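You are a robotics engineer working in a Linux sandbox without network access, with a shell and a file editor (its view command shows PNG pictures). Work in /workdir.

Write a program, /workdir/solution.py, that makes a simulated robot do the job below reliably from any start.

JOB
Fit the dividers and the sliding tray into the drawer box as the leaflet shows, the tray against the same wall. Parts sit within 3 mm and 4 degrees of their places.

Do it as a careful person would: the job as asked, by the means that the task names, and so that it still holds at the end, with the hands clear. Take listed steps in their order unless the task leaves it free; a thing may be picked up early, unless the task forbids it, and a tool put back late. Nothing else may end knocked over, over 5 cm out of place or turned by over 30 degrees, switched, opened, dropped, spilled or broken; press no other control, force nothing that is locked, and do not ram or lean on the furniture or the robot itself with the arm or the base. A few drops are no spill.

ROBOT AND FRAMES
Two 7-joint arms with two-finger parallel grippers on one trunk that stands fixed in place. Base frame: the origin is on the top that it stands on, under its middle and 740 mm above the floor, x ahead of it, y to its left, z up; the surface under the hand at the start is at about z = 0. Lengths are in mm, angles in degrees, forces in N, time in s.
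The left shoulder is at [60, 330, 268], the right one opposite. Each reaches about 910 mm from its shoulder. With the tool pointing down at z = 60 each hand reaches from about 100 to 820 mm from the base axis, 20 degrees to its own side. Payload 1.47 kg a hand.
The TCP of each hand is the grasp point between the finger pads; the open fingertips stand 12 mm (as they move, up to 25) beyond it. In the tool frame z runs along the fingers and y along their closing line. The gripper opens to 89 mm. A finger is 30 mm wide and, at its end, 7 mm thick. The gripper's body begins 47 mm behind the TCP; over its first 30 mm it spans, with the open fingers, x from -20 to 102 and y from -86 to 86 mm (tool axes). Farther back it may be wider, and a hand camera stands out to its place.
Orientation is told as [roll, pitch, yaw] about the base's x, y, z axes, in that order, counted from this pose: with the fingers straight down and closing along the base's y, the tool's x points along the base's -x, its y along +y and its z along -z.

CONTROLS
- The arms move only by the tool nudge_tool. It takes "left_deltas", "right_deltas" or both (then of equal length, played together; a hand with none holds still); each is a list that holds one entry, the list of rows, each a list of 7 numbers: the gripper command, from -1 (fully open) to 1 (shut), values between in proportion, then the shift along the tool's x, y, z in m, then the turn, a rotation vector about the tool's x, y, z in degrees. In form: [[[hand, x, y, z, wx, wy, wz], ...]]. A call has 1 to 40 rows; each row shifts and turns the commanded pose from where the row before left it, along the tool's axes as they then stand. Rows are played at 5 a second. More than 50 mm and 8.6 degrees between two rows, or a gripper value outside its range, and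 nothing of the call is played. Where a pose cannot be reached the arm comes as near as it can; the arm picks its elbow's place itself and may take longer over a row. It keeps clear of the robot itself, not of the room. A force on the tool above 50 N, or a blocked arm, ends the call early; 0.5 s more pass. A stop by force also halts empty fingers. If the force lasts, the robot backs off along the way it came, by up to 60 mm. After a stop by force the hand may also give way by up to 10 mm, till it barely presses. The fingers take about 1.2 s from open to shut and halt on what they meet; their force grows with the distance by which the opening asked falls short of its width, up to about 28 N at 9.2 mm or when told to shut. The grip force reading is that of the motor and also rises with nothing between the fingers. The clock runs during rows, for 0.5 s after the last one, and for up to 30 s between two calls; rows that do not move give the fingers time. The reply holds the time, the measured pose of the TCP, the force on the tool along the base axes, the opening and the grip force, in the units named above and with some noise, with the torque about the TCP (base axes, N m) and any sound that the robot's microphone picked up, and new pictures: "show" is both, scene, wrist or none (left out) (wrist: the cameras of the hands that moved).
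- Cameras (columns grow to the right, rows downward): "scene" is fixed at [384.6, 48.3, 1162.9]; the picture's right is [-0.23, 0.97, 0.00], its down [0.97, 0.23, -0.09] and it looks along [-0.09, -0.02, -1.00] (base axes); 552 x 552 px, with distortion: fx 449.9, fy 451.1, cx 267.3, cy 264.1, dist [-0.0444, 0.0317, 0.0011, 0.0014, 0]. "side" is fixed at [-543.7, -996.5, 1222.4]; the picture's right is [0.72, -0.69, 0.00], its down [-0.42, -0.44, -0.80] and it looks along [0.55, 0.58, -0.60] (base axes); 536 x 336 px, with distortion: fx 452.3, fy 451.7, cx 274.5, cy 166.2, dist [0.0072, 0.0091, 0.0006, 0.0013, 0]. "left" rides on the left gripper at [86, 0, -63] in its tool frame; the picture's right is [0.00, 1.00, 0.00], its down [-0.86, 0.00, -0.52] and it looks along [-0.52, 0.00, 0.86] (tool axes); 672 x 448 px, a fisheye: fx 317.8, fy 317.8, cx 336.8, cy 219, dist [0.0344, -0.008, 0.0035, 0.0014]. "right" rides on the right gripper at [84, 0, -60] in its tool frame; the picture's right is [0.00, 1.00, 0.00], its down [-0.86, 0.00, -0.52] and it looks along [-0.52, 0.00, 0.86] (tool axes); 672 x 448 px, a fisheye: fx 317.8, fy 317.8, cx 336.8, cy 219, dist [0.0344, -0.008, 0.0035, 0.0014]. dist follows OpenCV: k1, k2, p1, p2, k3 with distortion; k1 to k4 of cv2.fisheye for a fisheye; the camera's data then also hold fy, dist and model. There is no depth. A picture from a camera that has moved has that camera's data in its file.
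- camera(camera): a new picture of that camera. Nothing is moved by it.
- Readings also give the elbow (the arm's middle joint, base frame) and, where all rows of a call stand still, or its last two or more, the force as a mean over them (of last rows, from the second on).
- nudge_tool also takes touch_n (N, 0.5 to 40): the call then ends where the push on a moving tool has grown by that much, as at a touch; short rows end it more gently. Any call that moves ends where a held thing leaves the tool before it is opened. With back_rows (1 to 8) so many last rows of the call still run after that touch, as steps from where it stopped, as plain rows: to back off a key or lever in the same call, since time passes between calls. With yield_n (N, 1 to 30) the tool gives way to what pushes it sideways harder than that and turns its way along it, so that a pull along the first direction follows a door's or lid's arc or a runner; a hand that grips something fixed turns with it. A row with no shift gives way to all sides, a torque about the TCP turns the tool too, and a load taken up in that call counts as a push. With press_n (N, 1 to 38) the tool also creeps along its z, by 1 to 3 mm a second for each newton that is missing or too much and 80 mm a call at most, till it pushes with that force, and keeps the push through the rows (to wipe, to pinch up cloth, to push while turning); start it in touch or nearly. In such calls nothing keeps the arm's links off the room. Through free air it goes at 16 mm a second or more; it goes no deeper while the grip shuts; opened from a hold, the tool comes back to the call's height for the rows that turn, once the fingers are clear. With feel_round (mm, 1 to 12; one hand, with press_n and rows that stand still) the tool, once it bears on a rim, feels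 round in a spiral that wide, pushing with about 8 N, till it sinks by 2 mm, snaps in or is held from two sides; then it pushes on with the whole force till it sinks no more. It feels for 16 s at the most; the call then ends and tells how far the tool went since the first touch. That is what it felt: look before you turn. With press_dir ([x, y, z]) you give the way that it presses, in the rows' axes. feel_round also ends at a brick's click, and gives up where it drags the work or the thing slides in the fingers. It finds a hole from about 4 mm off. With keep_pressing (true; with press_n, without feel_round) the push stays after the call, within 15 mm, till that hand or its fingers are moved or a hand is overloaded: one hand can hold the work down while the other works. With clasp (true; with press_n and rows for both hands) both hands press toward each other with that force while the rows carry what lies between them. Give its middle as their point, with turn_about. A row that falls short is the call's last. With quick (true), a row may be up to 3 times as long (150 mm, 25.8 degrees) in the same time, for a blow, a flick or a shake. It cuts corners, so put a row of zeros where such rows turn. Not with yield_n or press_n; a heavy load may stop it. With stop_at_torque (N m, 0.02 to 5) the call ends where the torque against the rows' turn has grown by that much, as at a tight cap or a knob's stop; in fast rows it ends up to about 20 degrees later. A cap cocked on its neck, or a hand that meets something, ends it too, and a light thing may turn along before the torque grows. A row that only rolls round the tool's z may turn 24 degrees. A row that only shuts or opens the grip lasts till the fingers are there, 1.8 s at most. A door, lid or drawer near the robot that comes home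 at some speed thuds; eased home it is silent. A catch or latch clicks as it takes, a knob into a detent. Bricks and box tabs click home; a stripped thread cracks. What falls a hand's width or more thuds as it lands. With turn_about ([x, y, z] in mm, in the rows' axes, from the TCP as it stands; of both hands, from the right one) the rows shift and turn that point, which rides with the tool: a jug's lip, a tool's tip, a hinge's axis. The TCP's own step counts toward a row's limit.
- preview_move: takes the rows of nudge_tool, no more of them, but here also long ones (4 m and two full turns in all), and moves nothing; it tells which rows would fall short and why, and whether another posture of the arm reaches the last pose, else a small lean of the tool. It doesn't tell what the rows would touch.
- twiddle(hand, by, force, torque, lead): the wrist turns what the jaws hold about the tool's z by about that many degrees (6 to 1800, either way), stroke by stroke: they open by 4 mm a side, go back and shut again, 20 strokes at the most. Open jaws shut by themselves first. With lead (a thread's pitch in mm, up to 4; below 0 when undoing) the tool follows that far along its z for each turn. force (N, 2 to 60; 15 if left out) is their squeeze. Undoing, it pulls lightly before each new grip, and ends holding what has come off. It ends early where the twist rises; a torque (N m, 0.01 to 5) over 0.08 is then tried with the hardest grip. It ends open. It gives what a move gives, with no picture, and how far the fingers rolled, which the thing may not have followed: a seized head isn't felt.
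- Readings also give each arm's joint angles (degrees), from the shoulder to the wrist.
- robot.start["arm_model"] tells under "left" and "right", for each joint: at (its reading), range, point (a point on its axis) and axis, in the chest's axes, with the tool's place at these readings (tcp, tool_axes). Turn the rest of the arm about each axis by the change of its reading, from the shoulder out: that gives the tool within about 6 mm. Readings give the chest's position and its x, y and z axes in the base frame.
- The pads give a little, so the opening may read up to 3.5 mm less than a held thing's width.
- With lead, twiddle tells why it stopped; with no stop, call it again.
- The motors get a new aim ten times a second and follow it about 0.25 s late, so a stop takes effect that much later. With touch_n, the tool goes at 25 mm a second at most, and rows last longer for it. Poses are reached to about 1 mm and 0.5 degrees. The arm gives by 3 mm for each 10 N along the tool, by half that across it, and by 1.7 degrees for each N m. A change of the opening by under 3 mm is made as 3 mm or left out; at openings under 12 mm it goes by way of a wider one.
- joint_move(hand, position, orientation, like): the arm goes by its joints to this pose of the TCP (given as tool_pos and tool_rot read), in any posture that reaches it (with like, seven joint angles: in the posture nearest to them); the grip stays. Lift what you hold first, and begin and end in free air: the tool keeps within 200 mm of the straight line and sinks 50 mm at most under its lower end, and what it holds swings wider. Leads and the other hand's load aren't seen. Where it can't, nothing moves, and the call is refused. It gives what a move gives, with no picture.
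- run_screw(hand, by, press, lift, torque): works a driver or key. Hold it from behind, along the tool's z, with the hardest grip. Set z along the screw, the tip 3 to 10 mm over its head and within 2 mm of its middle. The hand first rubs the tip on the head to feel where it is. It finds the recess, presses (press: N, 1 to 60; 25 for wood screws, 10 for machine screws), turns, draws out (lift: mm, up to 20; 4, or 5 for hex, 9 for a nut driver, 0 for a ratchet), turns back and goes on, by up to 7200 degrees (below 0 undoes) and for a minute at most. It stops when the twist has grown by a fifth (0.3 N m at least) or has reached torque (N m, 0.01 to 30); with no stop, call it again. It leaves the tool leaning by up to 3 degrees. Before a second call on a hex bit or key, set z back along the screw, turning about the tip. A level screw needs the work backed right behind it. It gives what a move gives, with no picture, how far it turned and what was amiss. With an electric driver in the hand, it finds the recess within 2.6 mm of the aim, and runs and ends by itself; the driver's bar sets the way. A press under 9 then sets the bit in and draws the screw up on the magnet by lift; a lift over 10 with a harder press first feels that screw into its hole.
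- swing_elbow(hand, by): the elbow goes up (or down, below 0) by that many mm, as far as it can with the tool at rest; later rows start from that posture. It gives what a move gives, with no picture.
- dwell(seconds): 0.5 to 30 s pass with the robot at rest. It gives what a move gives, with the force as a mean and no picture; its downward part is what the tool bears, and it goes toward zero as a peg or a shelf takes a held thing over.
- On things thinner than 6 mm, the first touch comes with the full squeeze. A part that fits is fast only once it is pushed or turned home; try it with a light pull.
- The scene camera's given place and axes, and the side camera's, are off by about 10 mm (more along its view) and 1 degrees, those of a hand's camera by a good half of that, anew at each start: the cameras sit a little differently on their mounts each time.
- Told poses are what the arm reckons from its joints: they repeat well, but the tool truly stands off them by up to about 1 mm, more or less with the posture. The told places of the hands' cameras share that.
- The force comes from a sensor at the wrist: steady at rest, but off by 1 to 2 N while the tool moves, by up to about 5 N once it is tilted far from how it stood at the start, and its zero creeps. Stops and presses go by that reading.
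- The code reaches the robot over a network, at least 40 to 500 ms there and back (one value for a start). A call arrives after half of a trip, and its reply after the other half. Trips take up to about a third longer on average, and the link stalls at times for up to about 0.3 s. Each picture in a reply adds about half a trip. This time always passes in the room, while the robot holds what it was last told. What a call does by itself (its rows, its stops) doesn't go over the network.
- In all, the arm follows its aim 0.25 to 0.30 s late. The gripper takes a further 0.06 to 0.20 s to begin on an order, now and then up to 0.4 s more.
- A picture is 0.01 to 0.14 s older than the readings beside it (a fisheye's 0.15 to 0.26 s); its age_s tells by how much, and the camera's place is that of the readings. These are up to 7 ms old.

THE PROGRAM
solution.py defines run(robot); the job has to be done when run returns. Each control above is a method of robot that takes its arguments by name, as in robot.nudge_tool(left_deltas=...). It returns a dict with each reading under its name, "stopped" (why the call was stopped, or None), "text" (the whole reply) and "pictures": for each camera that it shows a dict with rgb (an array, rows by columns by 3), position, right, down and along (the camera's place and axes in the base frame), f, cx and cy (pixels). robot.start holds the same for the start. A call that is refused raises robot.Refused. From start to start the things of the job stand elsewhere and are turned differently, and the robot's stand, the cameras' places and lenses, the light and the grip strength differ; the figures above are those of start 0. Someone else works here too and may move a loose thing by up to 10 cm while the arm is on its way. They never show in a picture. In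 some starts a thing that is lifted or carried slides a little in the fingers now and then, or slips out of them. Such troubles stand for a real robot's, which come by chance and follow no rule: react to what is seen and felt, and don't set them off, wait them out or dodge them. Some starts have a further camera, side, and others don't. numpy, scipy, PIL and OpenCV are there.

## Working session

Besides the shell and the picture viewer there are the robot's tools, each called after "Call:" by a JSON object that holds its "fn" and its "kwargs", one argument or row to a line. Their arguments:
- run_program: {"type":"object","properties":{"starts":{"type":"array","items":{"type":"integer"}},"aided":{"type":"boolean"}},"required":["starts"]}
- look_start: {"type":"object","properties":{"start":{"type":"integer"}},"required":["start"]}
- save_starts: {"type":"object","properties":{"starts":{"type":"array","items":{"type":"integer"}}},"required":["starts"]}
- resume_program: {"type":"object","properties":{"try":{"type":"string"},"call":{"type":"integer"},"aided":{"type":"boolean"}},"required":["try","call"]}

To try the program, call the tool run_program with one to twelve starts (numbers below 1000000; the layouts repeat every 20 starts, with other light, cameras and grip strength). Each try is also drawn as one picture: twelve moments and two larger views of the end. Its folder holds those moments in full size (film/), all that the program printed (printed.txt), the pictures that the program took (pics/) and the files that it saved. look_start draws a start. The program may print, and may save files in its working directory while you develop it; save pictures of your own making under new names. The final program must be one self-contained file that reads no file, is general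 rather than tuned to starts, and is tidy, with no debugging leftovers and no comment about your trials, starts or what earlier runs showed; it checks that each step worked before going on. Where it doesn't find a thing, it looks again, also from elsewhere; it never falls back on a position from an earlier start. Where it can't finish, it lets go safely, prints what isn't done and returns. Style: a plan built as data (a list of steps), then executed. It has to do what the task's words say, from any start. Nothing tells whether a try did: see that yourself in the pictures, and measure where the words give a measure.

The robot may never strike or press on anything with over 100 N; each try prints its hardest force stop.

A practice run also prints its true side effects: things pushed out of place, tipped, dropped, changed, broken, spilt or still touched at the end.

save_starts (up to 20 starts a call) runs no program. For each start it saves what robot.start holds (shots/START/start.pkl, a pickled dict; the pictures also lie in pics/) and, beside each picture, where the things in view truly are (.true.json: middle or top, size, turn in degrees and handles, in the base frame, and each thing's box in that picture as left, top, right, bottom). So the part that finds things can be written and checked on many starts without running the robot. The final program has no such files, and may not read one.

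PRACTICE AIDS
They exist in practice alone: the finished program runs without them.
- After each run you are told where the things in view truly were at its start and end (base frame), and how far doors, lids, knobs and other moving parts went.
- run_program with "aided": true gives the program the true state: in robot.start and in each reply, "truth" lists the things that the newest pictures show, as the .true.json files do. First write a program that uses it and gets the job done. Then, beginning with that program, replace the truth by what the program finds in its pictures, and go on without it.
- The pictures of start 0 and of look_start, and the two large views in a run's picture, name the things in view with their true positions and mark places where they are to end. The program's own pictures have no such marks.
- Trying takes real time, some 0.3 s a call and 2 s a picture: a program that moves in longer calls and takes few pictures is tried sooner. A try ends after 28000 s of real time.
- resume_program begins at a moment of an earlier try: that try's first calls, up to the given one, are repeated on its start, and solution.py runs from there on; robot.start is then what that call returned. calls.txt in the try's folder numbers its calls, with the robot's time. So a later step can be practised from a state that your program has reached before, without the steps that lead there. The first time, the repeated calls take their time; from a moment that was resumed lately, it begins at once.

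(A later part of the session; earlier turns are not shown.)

View /workdir/tmp/m0.png

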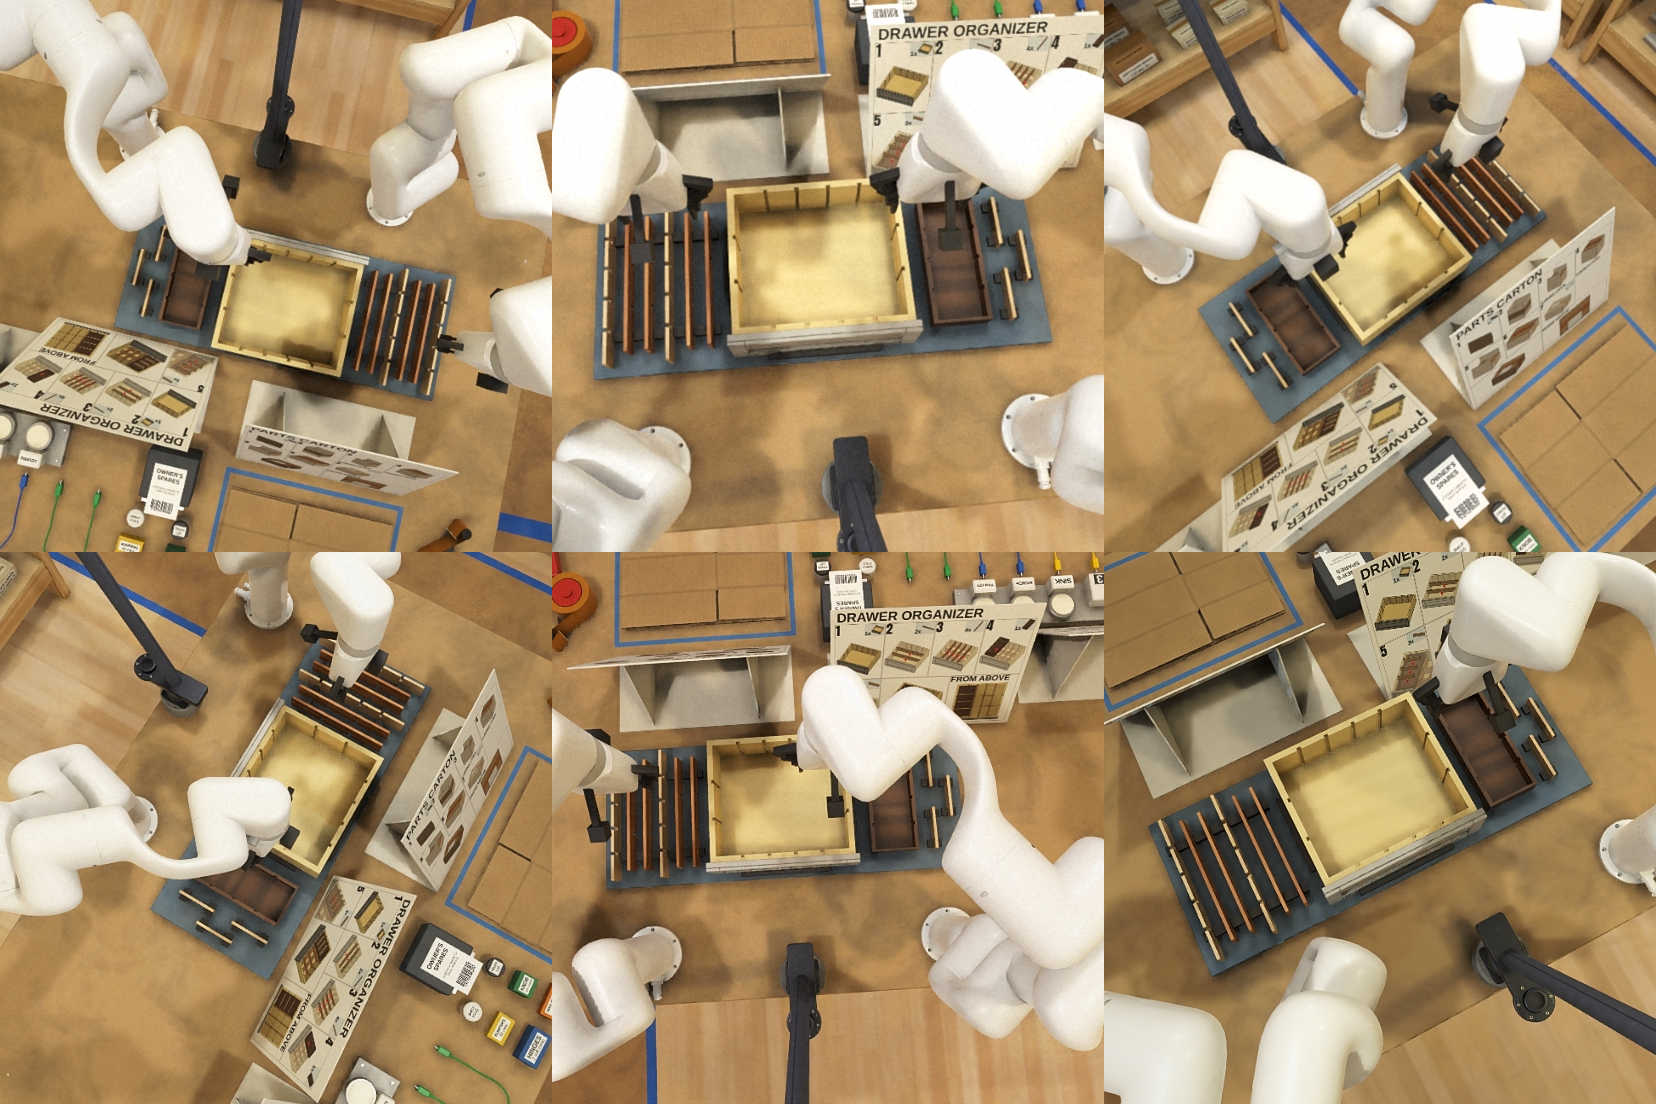

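View /workdir/tmp/m6.png

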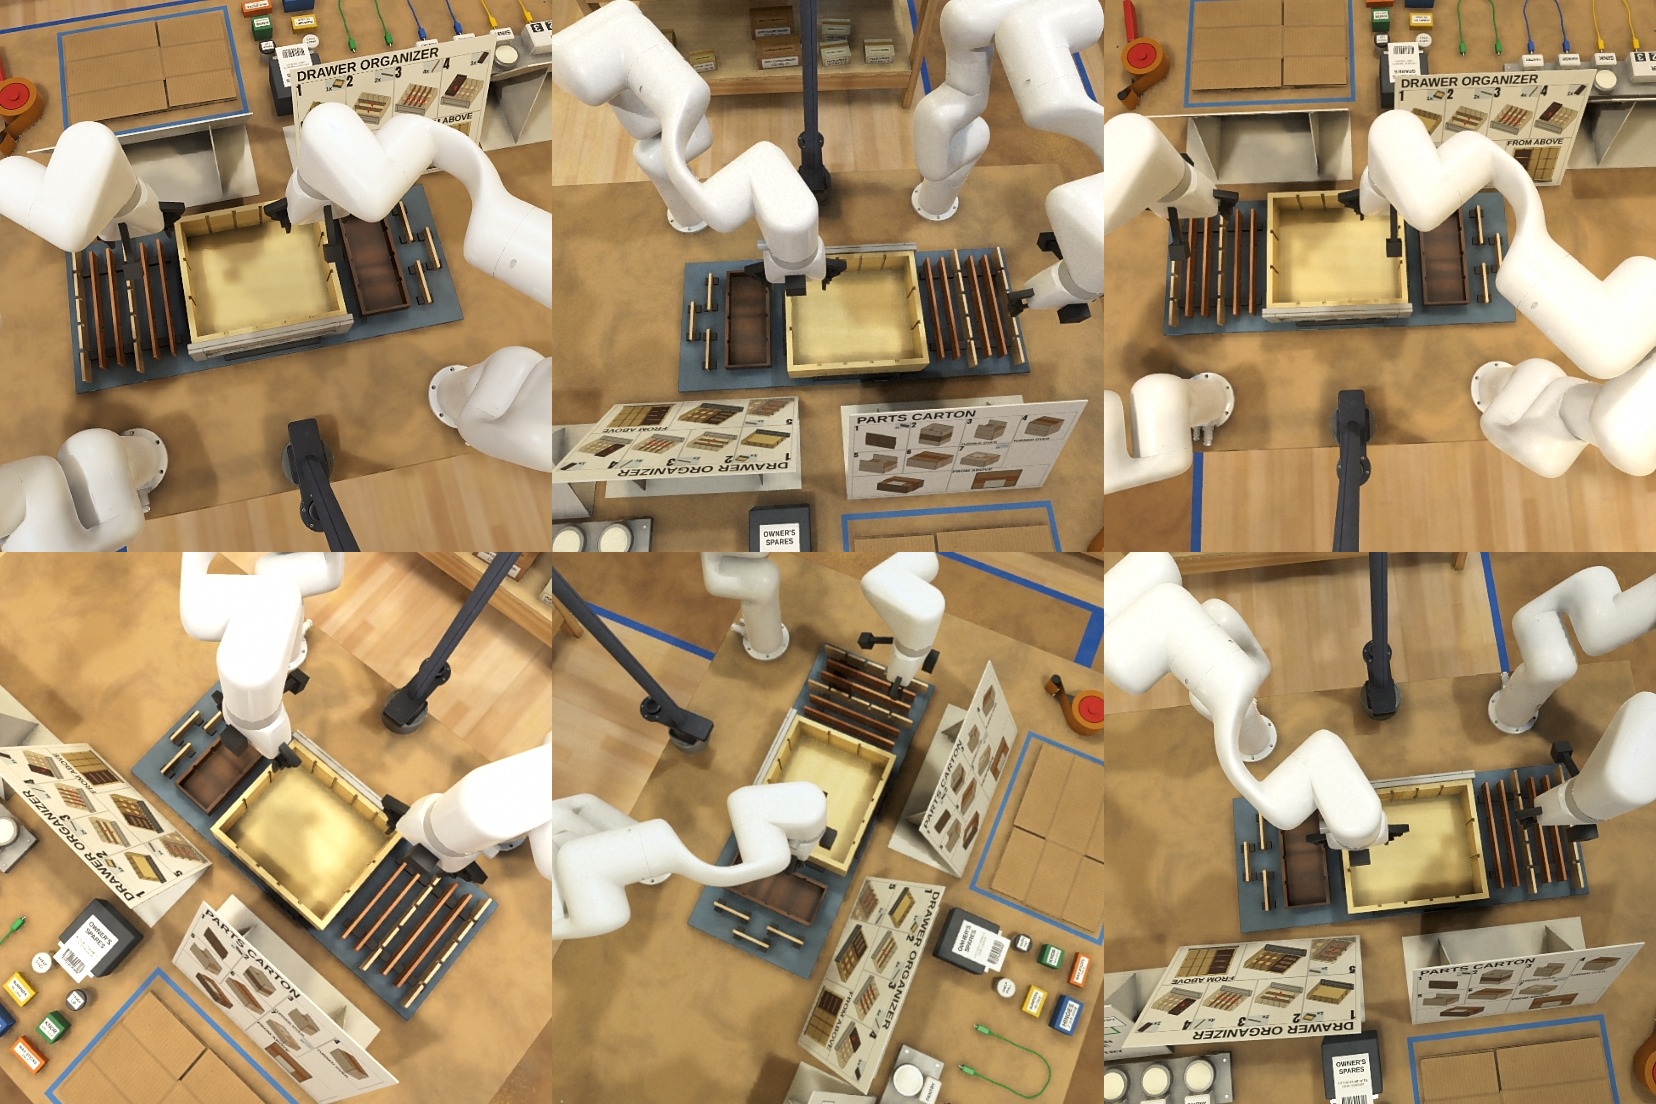

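View /workdir/tmp/m12.png

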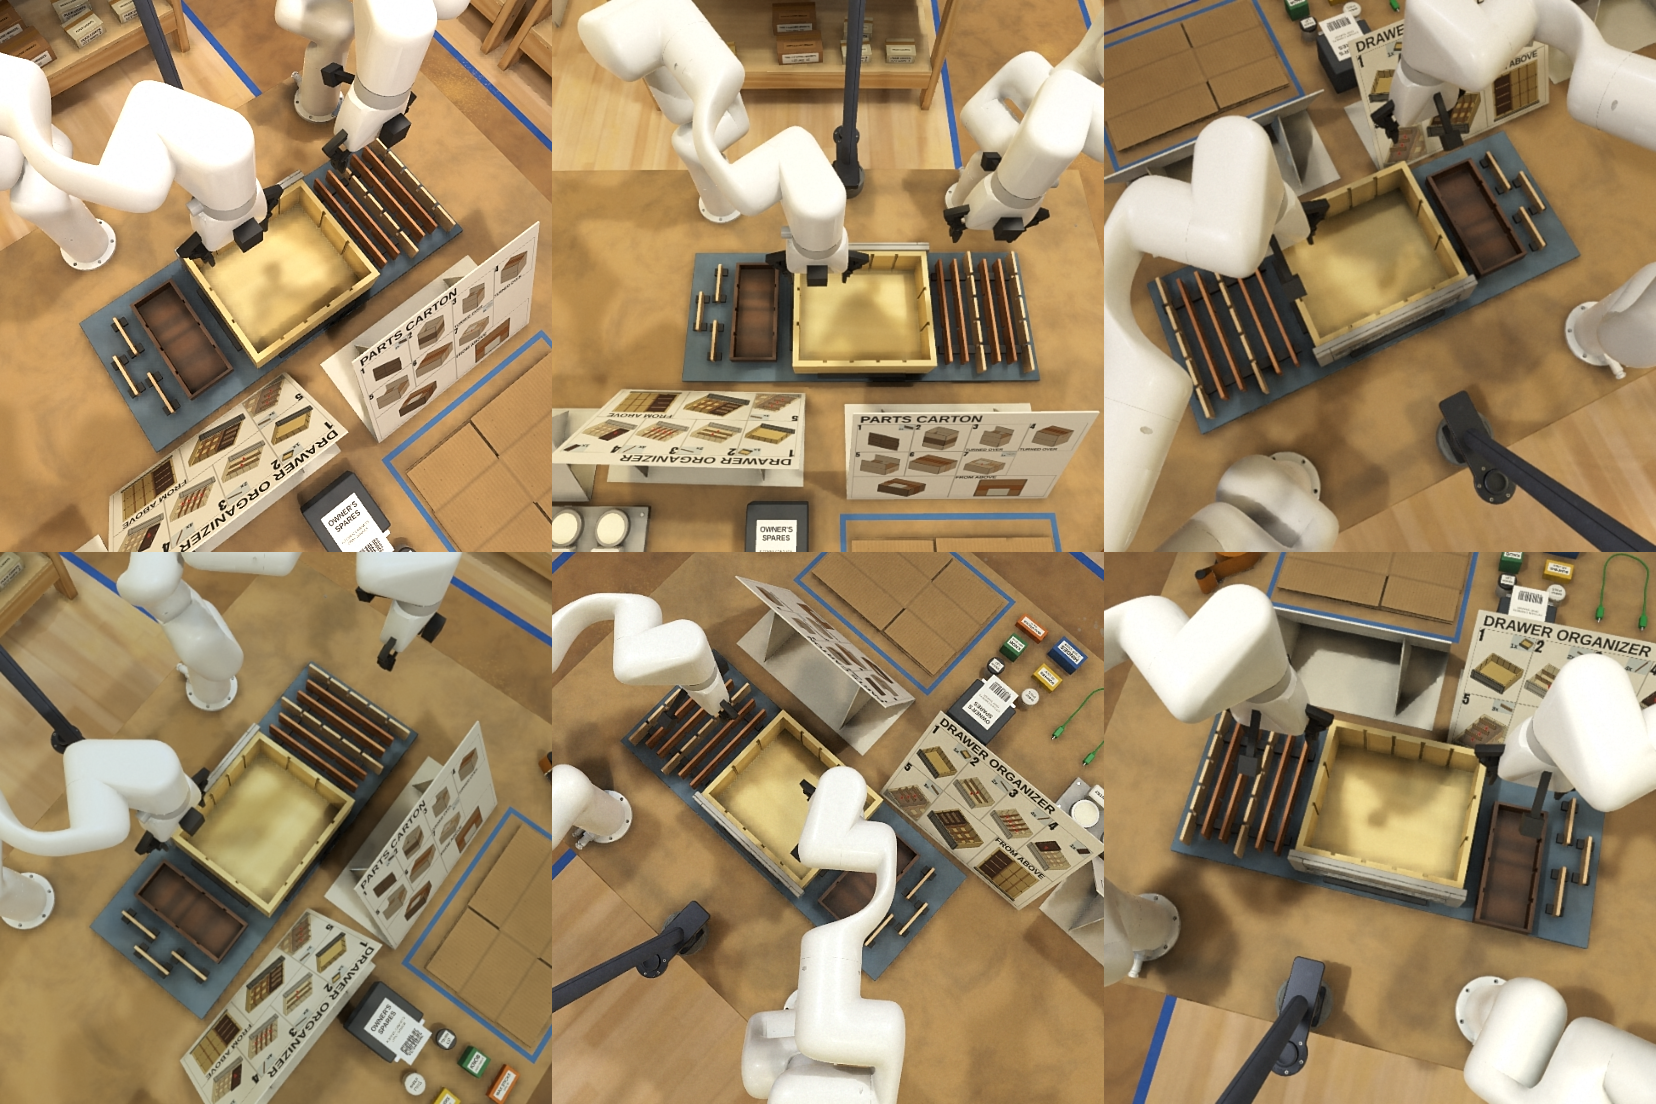

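```bash
cd /workdir; cat > lib.py <<'EOF'
import numpy as np, cv2, json, pickle, glob
def project(cam, P):
    P=np.asarray(P,float)
    d=P-np.asarray(cam['position'])
    x=d@np.asarray(cam['right']); y=d@np.asarray(cam['down']); z=d@np.asarray(cam['along'])
    k=cam['dist']
    if cam['model']=='fisheye':
        r=np.hypot(x,y); th=np.arctan2(r,z); t2=th*th
        td=th*(1+t2*(k[0]+t2*(k[1]+t2*(k[2]+t2*k[3]))))
        s=td/np.maximum(r,1e-9); u=x*s; v=y*s
    else:
        a=x/z;b=y/z;r2=a*a+b*b
        g=1+r2*(k[0]+r2*(k[1]+r2*k[4]))
        u=a*g+2*k[2]*a*b+k[3]*(r2+2*a*a); v=b*g+k[2]*(r2+2*b*b)+2*k[3]*a*b
    return np.stack([cam['f']*u+cam['cx'],cam['fy']*v+cam['cy']],-1)
def warp(cam,o,eu,ev,nu,nv):
    U,V=np.meshgrid(np.arange(nu),np.arange(nv))
    P=np.asarray(o)+U[...,None]*np.asarray(eu)+V[...,None]*np.asarray(ev)
    uv=project(cam,P).astype(np.float32)
    return cv2.remap(cam['rgb'],uv[...,0],uv[...,1],cv2.INTER_CUBIC)
def load(png):
    c=json.load(open(png[:-4]+'.json'))
    for k in ['position','right','down','along','dist']: c[k]=np.array(c[k],float)
    c['rgb']=cv2.imread(png)[...,::-1].copy()
    return c
def save(fn,rgb): cv2.imwrite(fn,rgb[...,::-1] if rgb.ndim==3 else rgb)
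def truth(s):
    th={}
    for f in glob.glob(f'shots/{s}/pics/*.true.json'):
        for t in json.load(open(f))['things']:
            th[(t['name'],tuple(t['centre']))]=t
    return list(th.values())
EOF
python3 -c "
from lib import *
ims=[]
for s in range(20):
    th=truth(s)
    L=[t for t in th if t['name']=='drawer leaflet']
    c=np.array(L[0]['centre']) if L else np.array([650,-220,133.])
    best=None
    cam=load(f'shots/{s}/pics/000_scene.png')
    up=np.array([0.42,0,0.907])
    cc=c+np.array([-25,0,0])
    im=warp(cam,cc+np.array([0,220,0])+up*160,[0,-1.1,0],-up*1.1,400,290)
    cv2.putText(im,str(s),(5,20),0,0.7,(255,0,0),2)
    ims.append(im)
save('tmp/leaf.png',np.vstack([np.hstack(ims[i:i+4]) for i in range(0,20,4)]))
"
```

```text
(no output)
```

View /workdir/tmp/leaf.png

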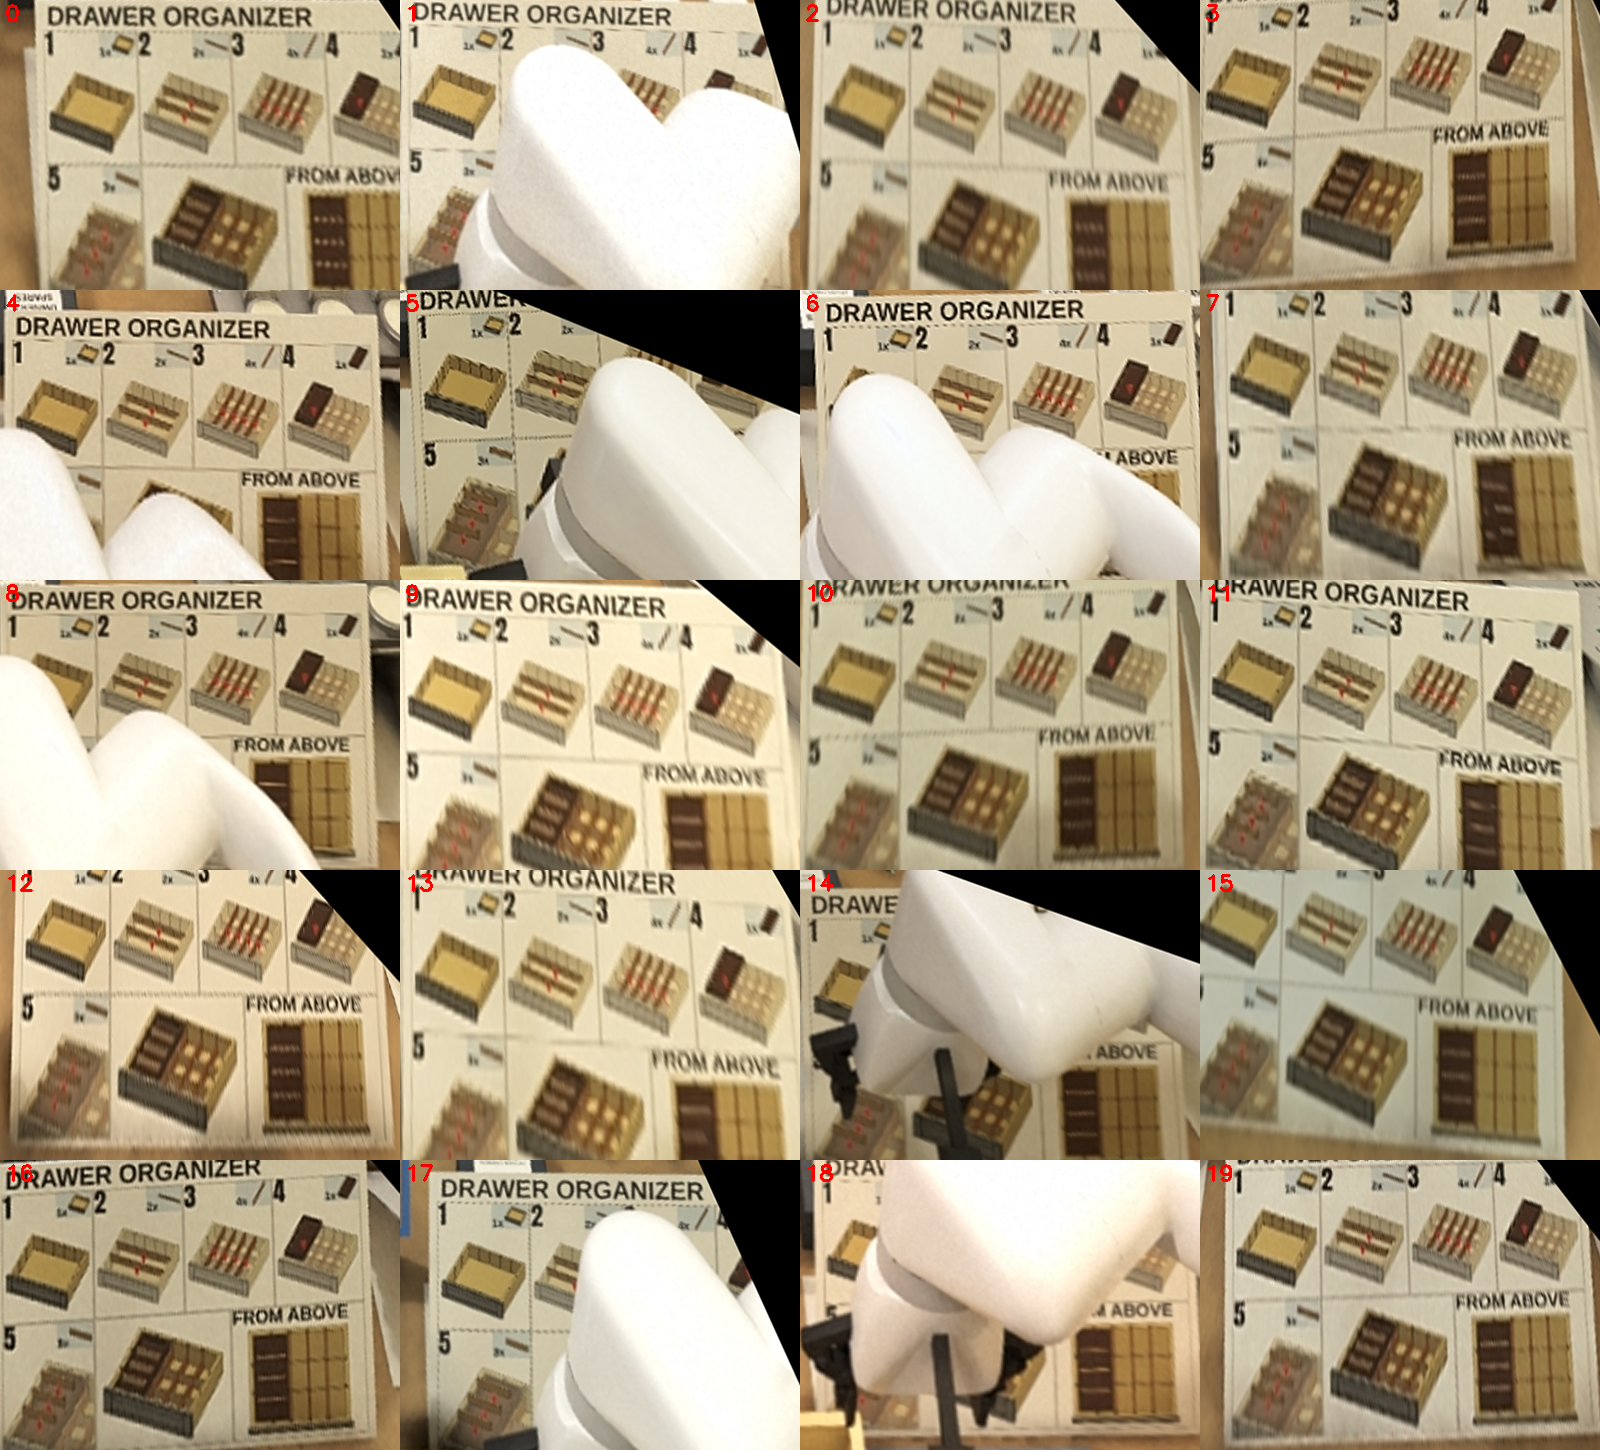

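```bash
cd /workdir; cat > base.py <<'EOF'
import numpy as np
from scipy.spatial.transform import Rotation as Rot
R0=np.diag([-1.,1.,-1.])
def rot(r=0,p=0,y=0): return Rot.from_euler('xyz',[r,p,y],degrees=True).as_matrix()@R0
class Arm:
    def __init__(s,robot,hand):
        s.robot=robot; s.hand=hand; s.grip=-1; s.read(robot.start)
    def read(s,r):
        s.r=r; h=s.hand
        s.p=np.array(r[h+'_tool_pos'],float); s.R=rot(*r[h+'_tool_rot']); s.f=np.array(r[h+'_force']); s.gap=r[h+'_finger_gap']; s.tq=np.array(r[h+'_torque'])
    def rows(s,way,step=40,turn=8,hold=0):
        p,R=s.p,s.R; out=[]
        for q,Q in way:
            q=np.array(q,float)
            rv=Rot.from_matrix(R.T@Q).as_rotvec(degrees=True)
            n=int(max(1,np.ceil(np.linalg.norm(q-p)/step),np.ceil(np.linalg.norm(rv)/turn)))
            d=(q-p)/n; dR=Rot.from_rotvec(rv/n,degrees=True).as_matrix()
            for i in range(n):
                out.append([float(s.grip)]+list(map(float,R.T@d/1000))+list(map(float,rv/n)))
                R=R@dR
            p=q
        out+=[[float(s.grip),0,0,0,0,0,0]]*hold
        return out
    def go(s,p,R=None,step=40,turn=8,hold=2,show='none',**kw):
        R=s.R if R is None else R
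        rows=s.rows([(p,R)],step,turn,hold)
        while rows:
            r=s.robot.nudge_tool(**{s.hand+'_deltas':[rows[:40]]},show=show if len(rows)<=40 else 'none',**kw); rows=rows[40:]
            s.read(r)
            if r['stopped']: break
        print(s.hand,'to',np.round(p,1),'at',s.p,r[s.hand+'_tool_rot'],'f',s.f,'tq',s.tq,'gap',s.gap,'t',r['clock'],r['stopped'],r[s.hand+'_joint angles'])
        return r
EOF
cat base.py > solution.py; cat >> solution.py <<'EOF'
def run(robot):
    L=Arm(robot,'left'); R=Arm(robot,'right')
    y0=24
    r=R.go([450,-300,260],rot(0,-30,0),show='wrist'); print(r['text'])
    R.go([500,-300,200],rot(0,-35,0),show='wrist')
    R.go([530,-380,150],rot(0,-35,0),show='wrist')
    R.go([530,-230,150],rot(0,-35,0),show='wrist')
    R.go([400,-260,200],rot(0,0,0),show='wrist')
    R.go([380,-260,110],rot(0,0,0),show='wrist')
    R.go([300,-260,110],rot(0,0,0),show='wrist')
    R.go([371,-260,150],rot(0,0,0))
    R.go([371,-260,110],rot(0,0,90),show='wrist')
    R.go([371,-340,110],rot(0,0,90),show='wrist')
    R.go([371,-260,250],rot(0,0,90))
    R.go([371,-260,250],rot(0,0,0))
    L.go([400,310,200],rot(0,0,0),show='wrist')
    L.go([300,310,120],rot(0,0,0),show='wrist')
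    L.go([450,310,120],rot(0,0,0),show='wrist')
    L.go([371,330,200],rot(0,0,-90),show='wrist')
    L.go([371,400,120],rot(0,0,-90),show='wrist')
    L.go([371,450,80],rot(-30,0,0)@R0@rot(0,0,-90),show='wrist')
    L.go([371,330,250],rot(0,0,-90))
    L.go([371,24,250],rot(0,0,-90),show='wrist')
    L.go([371,24,170],rot(0,0,-90),show='wrist')
    L.go([371,24,250],rot(0,0,-90))
    L.go([371,24,250],rot(0,0,0),show='wrist')
    L.go([371,24,170],rot(0,0,0),show='wrist')
    L.go([420,24,170],rot(0,0,0),show='wrist')
    L.go([300,24,170],rot(0,0,0),show='wrist')
    L.go([371,24,250],rot(0,0,0))
    L.go([371,24,250],rot(0,0,90),show='wrist')
    L.go([371,24,170],rot(0,0,90),show='wrist')
    L.go([371,300,300],rot(0,0,0),show='both')
EOF
```

```text
(no output)
```

Call:
{"fn": "run_program", "kwargs": {
  "starts": [1],
  "aided": true
}}

```text
start 1: the program ran to its end; ended at 65 s after 30 calls; force stops 0; side effects: none; picture: runs/002_start1/film.png
truly, at the start (base frame, mm): long divider middle [371.0, 293.0, 35.0], turned 0.0 degrees; long divider middle [371.0, 401.0, 35.0], turned 0.0 degrees; cross divider middle [371.0, 221.0, 35.0], turned 0.0 degrees; cross divider middle [371.0, 257.0, 35.0], turned 0.0 degrees; cross divider middle [371.0, 329.0, 35.0], turned 0.0 degrees; cross divider middle [371.0, 365.0, 35.0], turned 0.0 degrees; sliding tray middle [371.0, -221.0, 30.0], turned -90.0 degrees; tray divider middle [301.0, -314.0, 27.0], turned 0.0 degrees; tray divider middle [441.0, -314.0, 27.0], turned 0.0 degrees; tray divider middle [371.0, -354.0, 27.0], turned 0.0 degrees; drawer box middle [371.0, 24.0, 62.0], turned -90.0 degrees; drawer kit board middle [371.0, 24.0, 13.0], turned -90.0 degrees; carton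 leaflet middle [676.0, 195.0, 133.0], turned 90.0 degrees; drawer leaflet middle [654.0, -298.0, 133.0], turned -91.0 degrees
truly, at the end (base frame, mm): long divider middle [371.0, 293.0, 35.0], turned 0.0 degrees; long divider middle [371.0, 401.0, 35.0], turned 0.0 degrees; cross divider middle [371.0, 221.0, 35.0], turned 0.0 degrees; cross divider middle [371.0, 257.0, 35.0], turned 0.0 degrees; cross divider middle [371.0, 329.0, 35.0], turned 0.0 degrees; cross divider middle [371.0, 365.0, 35.0], turned 0.0 degrees; sliding tray middle [426.0, -236.0, 30.0], turned -91.0 degrees; tray divider middle [301.0, -314.0, 27.0], turned 0.0 degrees; tray divider middle [441.0, -314.0, 27.0], turned 0.0 degrees; tray divider middle [371.0, -354.0, 27.0], turned 0.0 degrees; drawer leaflet middle [654.0, -298.0, 133.0], turned -91.0 degrees; drawer box middle [371.0, 24.0, 62.0], turned -90.0 degrees; drawer kit board middle [371.0, 24.0, 13.0], turned -90.0 degrees; carton leaflet middle [676.0, 195.0, 133.0], turned 90.0 degrees
8.7 t 34.5 None [111.6, -116.0, -50.8, 139.0, -78.6, 134.5, -175.6]
left to [371 400 120] at [395.3 323.  175.3] [0.1, 0.0, -61.4] f [0.5 0.1 0. ] tq [-0.02  0.07 -0.01] gap 88.7 t 35.6 None [111.5, -115.8, -50.8, 139.0, -78.4, 134.5, -175.5]
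left to [371 450  80] at [395.3 322.9 175.2] [0.1, 0.0, -61.4] f [0.5 0.1 0.1] tq [-0.02  0.08  0.  ] gap 88.7 t 36.7 None [111.5, -115.8, -50.8, 139.0, -78.4, 134.5, -175.5]
left to [371 330 250] at [393.3 321.9 178.3] [-0.3, 0.3, -61.9] f [ 0.1 -0.1  0. ] tq [ 0.02  0.02 -0.01] gap 88.7 t 37.8 None [111.9, -115.1, -50.4, 138.6, -77.3, 134.7, -175.3]
left to [371  24 250] at [370.9  24.  250.2] [0.1, -0.3, -90.2] f [0.4 0.2 0.1] tq [-0.03  0.06 -0.01] gap 88.7 t 40.6 None [155.4, -82.5, -59.4, 114.4, -69.3, 113.7, -173.9]
left to [371  24 170] at [371.4  24.8 170. ] [0.2, 0.2, -89.7] f [ 0.1 -0.3  0.3] tq [0.05 0.01 0.  ] gap 88.7 t 42.5 None [151.8, -89.0, -67.6, 122.5, -76.9, 108.4, -173.2]
left to [371  24 250] at [371.1  23.5 250. ] [-0.1, 0.1, -90.2] f [0.4 0.  0.2] tq [ 0.    0.05 -0.01] gap 88.7 t 44.4 None [155.4, -81.9, -59.8, 114.0, -68.7, 113.5, -174.1]
left to [371  24 250] at [370.7  23.9 249.6] [0.2, -0.1, 0.3] f [0.3 0.1 0.2] tq [-0.01  0.04  0.  ] gap 88.7 t 48.0 None [149.3, -71.2, -64.9, 115.2, -61.7, 103.2, -87.7]
left to [371  24 170] at [370.8  23.3 170.3] [-0.2, -0.1, -0.2] f [0.2 0.4 0.2] tq [-0.06  0.03  0.  ] gap 88.7 t 49.7 None [147.1, -76.9, -72.7, 123.3, -69.6, 96.5, -86.6]
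left to [420  24 170] at [420.7  24.6 169.8] [-0.2, 0.2, 0.0] f [0.4 0.1 0.1] tq [-0.01  0.06  0.  ] gap 88.7 t 51.4 None [148.6, -76.6, -75.1, 115.6, -71.2, 97.0, -92.9]
left to [300  24 170] at [299.7  24.  170.1] [-0.1, 0.0, 0.1] f [ 0.4  0.  -0.1] tq [0.   0.06 0.  ] gap 88.7 t 53.5 None [146.5, -76.5, -69.6, 132.6, -66.2, 95.2, -77.3]
left to [371  24 250] at [370.7  23.5 250.1] [0.3, 0.0, 0.1] f [ 0.2 -0.2  0.5] tq [ 0.03  0.02 -0.01] gap 88.7 t 55.3 None [149.7, -71.3, -64.9, 114.9, -61.8, 103.6, -87.8]
left to [371  24 250] at [370.9  23.5 249.9] [0.1, -0.1, 89.7] f [0.4 0.2 0.3] tq [-0.03  0.06 -0.01] gap 88.7 t 59.0 None [142.4, -56.7, -69.8, 116.5, -51.6, 90.9, -5.1]
left to [371  24 170] at [370.6  23.6 169.7] [-0.1, 0.0, 90.1] f [-0.1  0.   0.1] tq [-0.01 -0.02  0.  ] gap 88.7 t 60.6 None [142.3, -60.3, -78.1, 124.6, -59.1, 82.3, -2.0]
left to [371 300 300] at [371.6 300.5 299.9] [0.1, 0.2, -0.1] f [0.  0.  0.2] tq [-0.02  0.   -0.01] gap 88.7 t 64.3 None [111.1, -88.4, -42.6, 126.9, -55.3, 125.1, -110.2]
```

```bash
cd /workdir; ls runs/002_start1 runs/002_start1/pics; cat runs/002_start1/printed.txt; head -c 1500 runs/002_start1/calls.txt
```

```text
runs/002_start1:
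calls.txt
film
film.png
pics
printed.txt
solution.py

runs/002_start1/pics:
000_left.json
000_left.png
000_right.json
000_right.png
000_scene.json
000_scene.png
000_side.json
000_side.png
001_right.json
001_right.png
002_right.json
002_right.png
003_right.json
003_right.png
005_right.json
005_right.png
006_right.json
006_right.png
007_right.json
007_right.png
009_right.json
009_right.png
011_right.json
011_right.png
013_right.json
013_right.png
017_left.json
017_left.png
018_left.json
018_left.png
019_left.json
019_left.png
021_left.json
021_left.png
022_left.json
022_left.png
023_left.json
023_left.png
026_left.json
026_left.png
027_left.json
027_left.png
030_left.json
030_left.png
031_left.json
031_left.png
033_left.json
033_left.png
034_left.json
034_left.png
037_left.json
037_left.png
038_left.json
038_left.png
040_left.json
040_left.png
040_scene.json
040_scene.png
right to [ 450 -300  260] at [ 449.8 -300.5  260.1] [-0.1, -30.1, 0.1] f [-0.8  0.1  1.2] tq [ 0.01 -0.04 -0.03] gap 88.7 t 2.3 None [41.8, -44.2, -34.1, 153.2, -44.2, 41.9, -142.7]
clock: 2.3
left_tool_pos: [390.9, 247.4, 306.2]
left_tool_rot: [0.0, 0.0, 0.0]
left_force: [0.0, 0.0, -0.1]
left_mean force: [0.05, 0.03, -0.03]
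left_torque: [0.0, 0.0, 0.0]
left_finger_gap: 88.7
left_grasp_force: 0.0
left_joint angles: [35.4, -28.5, -17.0, 129.6, -8.2, 78.0, -157.9]
left_elbow: [-9.1, 398.0, 549.9]
right_tool_pos: [449.8, -300.5, 260.1]
right_tool_rot: [-0.1, -30.1, 0.1]
right_force: [-0.8, 0.1, 1.2]
right_mean force: [-0.25, -0.14, 0.84]
right_torque: [0.01, -0.04, -0.03]
right_finger_gap: 88.7
right_grasp_force: 0.1
right_joint angles: [41.8, -44.2, -34.1, 153.2, -44.2, 41.9, -142.7]
right_elbow: [-49.2, -467.0, 508.0]
right joints allow a turn about the tool's z of: [360.0, -50.0]
chest position: [0.1, 0.1, 268.0]
chest axes: [[1.0, 0.0, 0.0], [0.0, 1.0, 0.0], [0.0, 0.0, 1.0]]
right to [ 500 -300  200] at [ 499.5 -299.9  200.3] [0.0, -34.8, 0.0] f [-0.7  0.1  1. ] tq [ 0.01 -0.04 -0.04] gap 88.7 t 4.0 None [39.9, -24.0, -41.4, 153.1, -55.5, 16.3, -133.8]
right to [ 530 -380  150] at [ 530.1 -380.5  149.8] [0.0, -35.3, -0.1] f [-0.9  0.1  0.9] tq [ 0.   -0.06 -0.03] gap 88.7 t 6.0 None [55.1, -8.5, -70.9, 151.3, -42.0, -3.3, -155.4]
right to [ 530 -230  150] at [ 530.6 -229.2  150.5] [0.1, -34.8, 0.0] f [-0.9 -0.1  0.7] tq [ 0.04 -0.09 -0.01] gap 88.7 t 8.0 None [42.1, -3.2, -36.3, 145.4, -64.4, 5.3, -111.9]
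right to [ 400 -260  200] at [ 399.5 -259.4  199.9] [0.3, 0.0, -0.1] f [-0.2 -0.3  0.1] tq [ 0.04 -0.04  0.  ] gap 88.7 t 10.3 None [56.8, -29.8, -41.2, 142.8, -21.4, 62.2, -150.0]
right to [ 380 -260  110] at [ 380.5 -261.4  109.1] [-0.2, 0.0, -0.1] f [ 0.1 -0.3  0.5] tq [0.05 0.02 0.01] gap 88.7 t 12.2 None [56.6, -22.6, -46.3, 154.4, -23.8, 44.2, -149.7]
right to [ 300 -260  110] at [ 299.9 -260.4  109.8] [-0.2, -0.1, -0.1] f [0.  0.  0.2] tq [0.   0.01 0.  ] gap 88.7 t 14.1 None [48.3, -41.9, -36.7, 167.8, -30.6, 52.2, -140.6]
right to [ 371 -260  150] at [ 371.2 -259.4  150.7] [0.1, 0.0, 0.1] f [-0.1 -0.4  0.3] tq [ 0.06 -0.02  0.  ] gap 88.7 t 16.0 None [54.9, -31.1, -41.6, 152.4, -24.8, 54.5, -147.4]
right to [ 371 -260  110] at [ 370.3 -258.8  119.4] [0.0, 0.3, 68.9] f [ 0.1 -0.2  0.4] tq [ 0.03  0.02 -0.01] gap 88.7 t 19.6 None [109.7, -115.5, -64.2, 147.5, -83.0, 125.3, -175.4]
right to [ 371 -340  110] at [ 370.3 -258.8  120.5] [0.0, 0.3, 68.9] f [ 0.4 -0.3 -0.1] tq [0.06 0.07 0.  ] gap 88.7 t 21.5 None [109.8, -115.4, -64.1, 147.4, -82.8, 125.3, -175.4]
right to [ 371 -260  250] at [ 369.5 -257.7  131.7] [0.0, 0.2, 70.4] f [ 0.1 -0.2  0.1] tq [0.03 0.01 0.  ] gap 88.7 t 22.6 None [112.2, -115.9, -61.2, 146.5, -81.3, 127.3, -175.5]
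right to [ 371 -260  250] at [ 370.6 -259.6  249.8] [-0.4, -0.1, 0.1] f [0.  0.  0.2] tq [0.01 0.   0.  ] gap 88.7 t 25.6 None [107.7, -84.9, -51.0, 134.8, -57.1, 112.8, -109.1]
left to [400 310 200] at [399.8 310.2 199.8] [0.0, 0.0, 0.0] f [0.3 0.1 0. ] tq [-0.01  0.04  0.  ] gap 88.7 t 27.6 None [31.4, -26.2, -26.0, 144.4, -12.9, 60.1, -165.7]
left to [300 310 120] at [300.6 310.3 119.9] [0.0, 0.0, 0.0] f [ 0.1 -0.2  0.2] tq [0.03 0.01 0.  ] gap 88.7 t 29.7 None [25.1, -42.4, -23.4, 169.1, -19.7, 52.5, -160.3]
left to [450 310 120] at [449.4 309.1 119.3] [0.0, 0.0, 0.0] f [0.2 0.2 0.4] tq [-0.03  0.02 -0.01] gap 88.7 t 31.8 None [36.4, -6.6, -33.4, 142.6, -5.3, 43.0, -172.9]
left to [371 330 200] at [396.1 322.  175. ] [0.0, -0.2, -61.5] f [0.4 0.1 0. ] tq [-0.01  0.05  0.  ] gap 88.7 t 34.5 None [111.6, -116.0, -50.8, 139.0, -78.6, 134.5, -175.6]
left to [371 400 120] at [395.3 323.  175.3] [0.1, 0.0, -61.4] f [0.5 0.1 0. ] tq [-0.02  0.07 -0.01] gap 88.7 t 35.6 None [111.5, -115.8, -50.8, 139.0, -78.4, 134.5, -175.5]
left to [371 450  80] at [395.3 322.9 175.2] [0.1, 0.0, -61.4] f [0.5 0.1 0.1] tq [-0.02  0.08  0.  ] gap 88.7 t 36.7 None [111.5, -115.8, -50.8, 139.0, -78.4, 134.5, -175.5]
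left to [371 330 250] at [393.3 321.9 178.3] [-0.3, 0.3, -61.9] f [ 0.1 -0.1  0. ] tq [ 0.02  0.02 -0.01] gap 88.7 t 37.8 None [111.9, -115.1, -50.4, 138.6, -77.3, 134.7, -175.3]
left to [371  24 250] at [370.9  24.  250.2] [0.1, -0.3, -90.2] f [0.4 0.2 0.1] tq [-0.03  0.06 -0.01] gap 88.7 t 40.6 None [155.4, -82.5, -59.4, 114.4, -69.3, 113.7, -173.9]
left to [371  24 170] at [371.4  24.8 170. ] [0.2, 0.2, -89.7] f [ 0.1 -0.3  0.3] tq [0.05 0.01 0.  ] gap 88.7 t 42.5 None [151.8, -89.0, -67.6, 122.5, -76.9, 108.4, -173.2]
left to [371  24 250] at [371.1  23.5 250. ] [-0.1, 0.1, -90.2] f [0.4 0.  0.2] tq [ 0.    0.05 -0.01] gap 88.7 t 44.4 None [155.4, -81.9, -59.8, 114.0, -68.7, 113.5, -174.1]
left to [371  24 250] at [370.7  23.9 249.6] [0.2, -0.1, 0.3] f [0.3 0.1 0.2] tq [-0.01  0.04  0.  ] gap 88.7 t 48.0 None [149.3, -71.2, -64.9, 115.2, -61.7, 103.2, -87.7]
left to [371  24 170] at [370.8  23.3 170.3] [-0.2, -0.1, -0.2] f [0.2 0.4 0.2] tq [-0.06  0.03  0.  ] gap 88.7 t 49.7 None [147.1, -76.9, -72.7, 123.3, -69.6, 96.5, -86.6]
left to [420  24 170] at [420.7  24.6 169.8] [-0.2, 0.2, 0.0] f [0.4 0.1 0.1] tq [-0.01  0.06  0.  ] gap 88.7 t 51.4 None [148.6, -76.6, -75.1, 115.6, -71.2, 97.0, -92.9]
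left to [300  24 170] at [299.7  24.  170.1] [-0.1, 0.0, 0.1] f [ 0.4  0.  -0.1] tq [0.   0.06 0.  ] gap 88.7 t 53.5 None [146.5, -76.5, -69.6, 132.6, -66.2, 95.2, -77.3]
left to [371  24 250] at [370.7  23.5 250.1] [0.3, 0.0, 0.1] f [ 0.2 -0.2  0.5] tq [ 0.03  0.02 -0.01] gap 88.7 t 55.3 None [149.7, -71.3, -64.9, 114.9, -61.8, 103.6, -87.8]
left to [371  24 250] at [370.9  23.5 249.9] [0.1, -0.1, 89.7] f [0.4 0.2 0.3] tq [-0.03  0.06 -0.01] gap 88.7 t 59.0 None [142.4, -56.7, -69.8, 116.5, -51.6, 90.9, -5.1]
left to [371  24 170] at [370.6  23.6 169.7] [-0.1, 0.0, 90.1] f [-0.1  0.   0.1] tq [-0.01 -0.02  0.  ] gap 88.7 t 60.6 None [142.3, -60.3, -78.1, 124.6, -59.1, 82.3, -2.0]
left to [371 300 300] at [371.6 300.5 299.9] [0.1, 0.2, -0.1] f [0.  0.  0.2] tq [-0.02  0.   -0.01] gap 88.7 t 64.3 None [111.1, -88.4, -42.6, 126.9, -55.3, 125.1, -110.2]
1 2.3 s nudge_tool
2 4.0 s nudge_tool
3 6.0 s nudge_tool
4 8.0 s nudge_tool
5 10.3 s nudge_tool
6 12.2 s nudge_tool
7 14.1 s nudge_tool
8 16.0 s nudge_tool
9 19.6 s nudge_tool
10 21.5 s nudge_tool
11 22.6 s nudge_tool
12 25.6 s nudge_tool
13 27.6 s nudge_tool
14 29.7 s nudge_tool
15 31.8 s nudge_tool
16 34.5 s nudge_tool
17 35.6 s nudge_tool
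18 36.7 s nudge_tool
19 37.8 s nudge_tool
20 40.6 s nudge_tool
21 42.5 s nudge_tool
22 44.4 s nudge_tool
23 48.0 s nudge_tool
24 49.7 s nudge_tool
25 51.4 s nudge_tool
26 53.5 s nudge_tool
27 55.3 s nudge_tool
28 59.0 s nudge_tool
29 60.6 s nudge_tool
30 64.3 s nudge_tool
```

View /workdir/runs/002_start1/film.png

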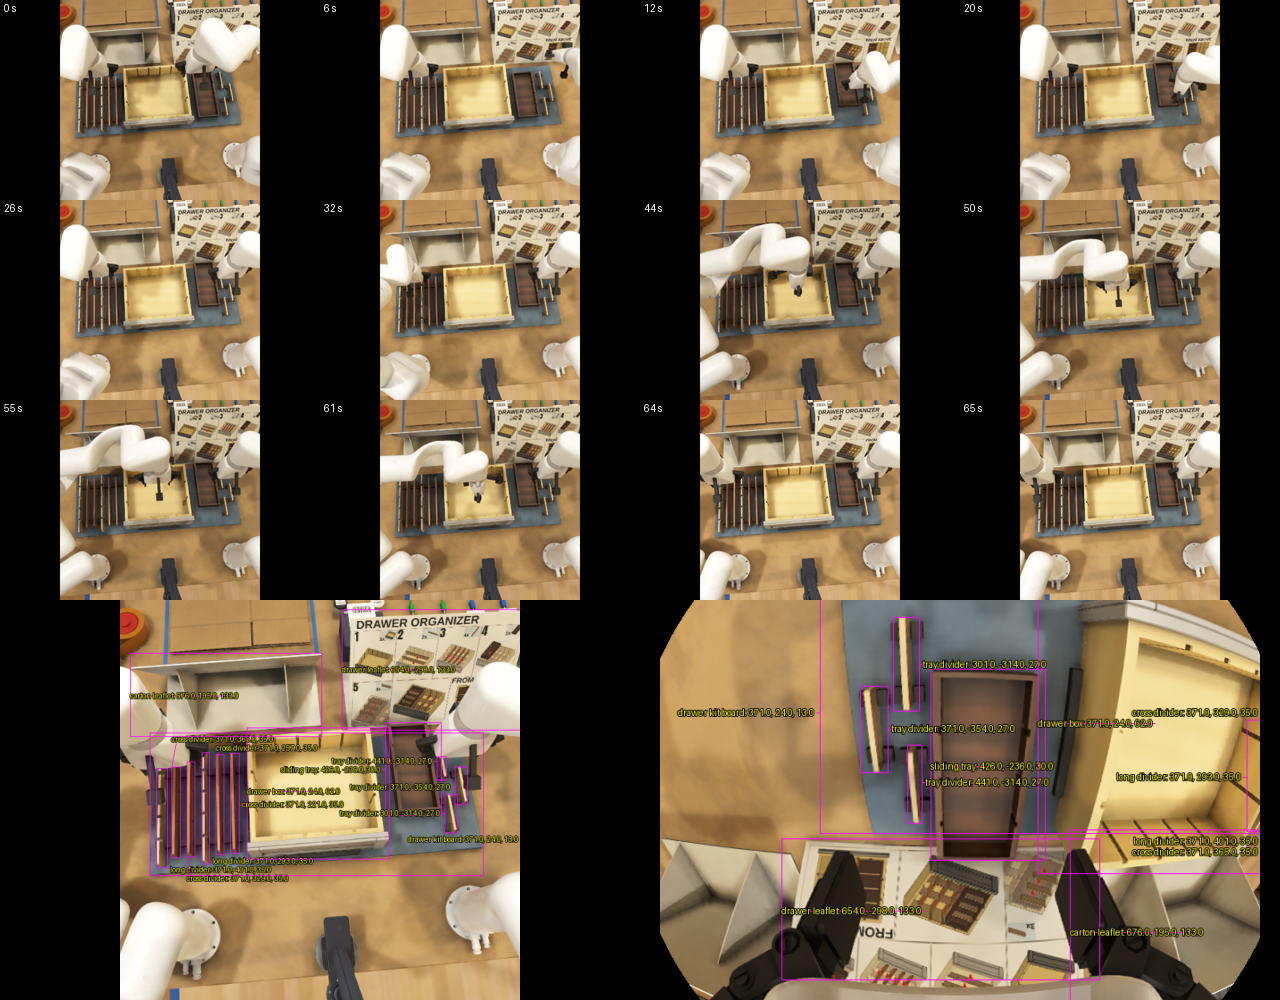

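```bash
cd /workdir; cat > mont.py <<'EOF'
import sys,cv2,numpy as np
# usage: mont.py out cols scale files...
out=sys.argv[1]; cols=int(sys.argv[2]); sc=float(sys.argv[3]); fs=sys.argv[4:]
ims=[]
for f in fs:
    im=cv2.imread(f); im=cv2.resize(im,None,fx=sc,fy=sc,interpolation=cv2.INTER_CUBIC if sc>=1 else cv2.INTER_AREA)
    cv2.putText(im,f.split('/')[-1][:-4],(5,18),0,0.6,(0,0,255),2); ims.append(im)
H=max(i.shape[0] for i in ims); W=max(i.shape[1] for i in ims)
ims=[cv2.copyMakeBorder(i,0,H-i.shape[0],0,W-i.shape[1],0) for i in ims]
while len(ims)%cols: ims.append(np.zeros_like(ims[0]))
cv2.imwrite(out,np.vstack([np.hstack(ims[i:i+cols]) for i in range(0,len(ims),cols)]))
EOF
P=runs/002_start1/pics
python3 -c "
from lib import *
ims=[]
for n in ['001','002','003','005']:
    cam=load(f'$P/{n}_right.png')
    up=np.array([0.42,0,0.907])
    cc=np.array([654-25,-298,133.])
    ims.append(warp(cam,cc+np.array([0,220,0])+up*150,[0,-.55,0],-up*.55,800,580))
save('tmp/a.png',np.vstack([np.hstack(ims[:2]),np.hstack(ims[2:])]))
"
python3 mont.py tmp/b.png 2 1.2 $P/006_right.png $P/007_right.png $P/009_right.png $P/011_right.png $P/013_right.png $P/017_left.png
python3 mont.py tmp/c.png 2 1.2 $P/018_left.png $P/019_left.png $P/021_left.png $P/026_left.png $P/027_left.png $P/030_left.png
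python3 mont.py tmp/d.png 2 1.2 $P/031_left.png $P/033_left.png $P/034_left.png $P/037_left.png $P/038_left.png $P/040_left.png
```

```text
(no output)
```

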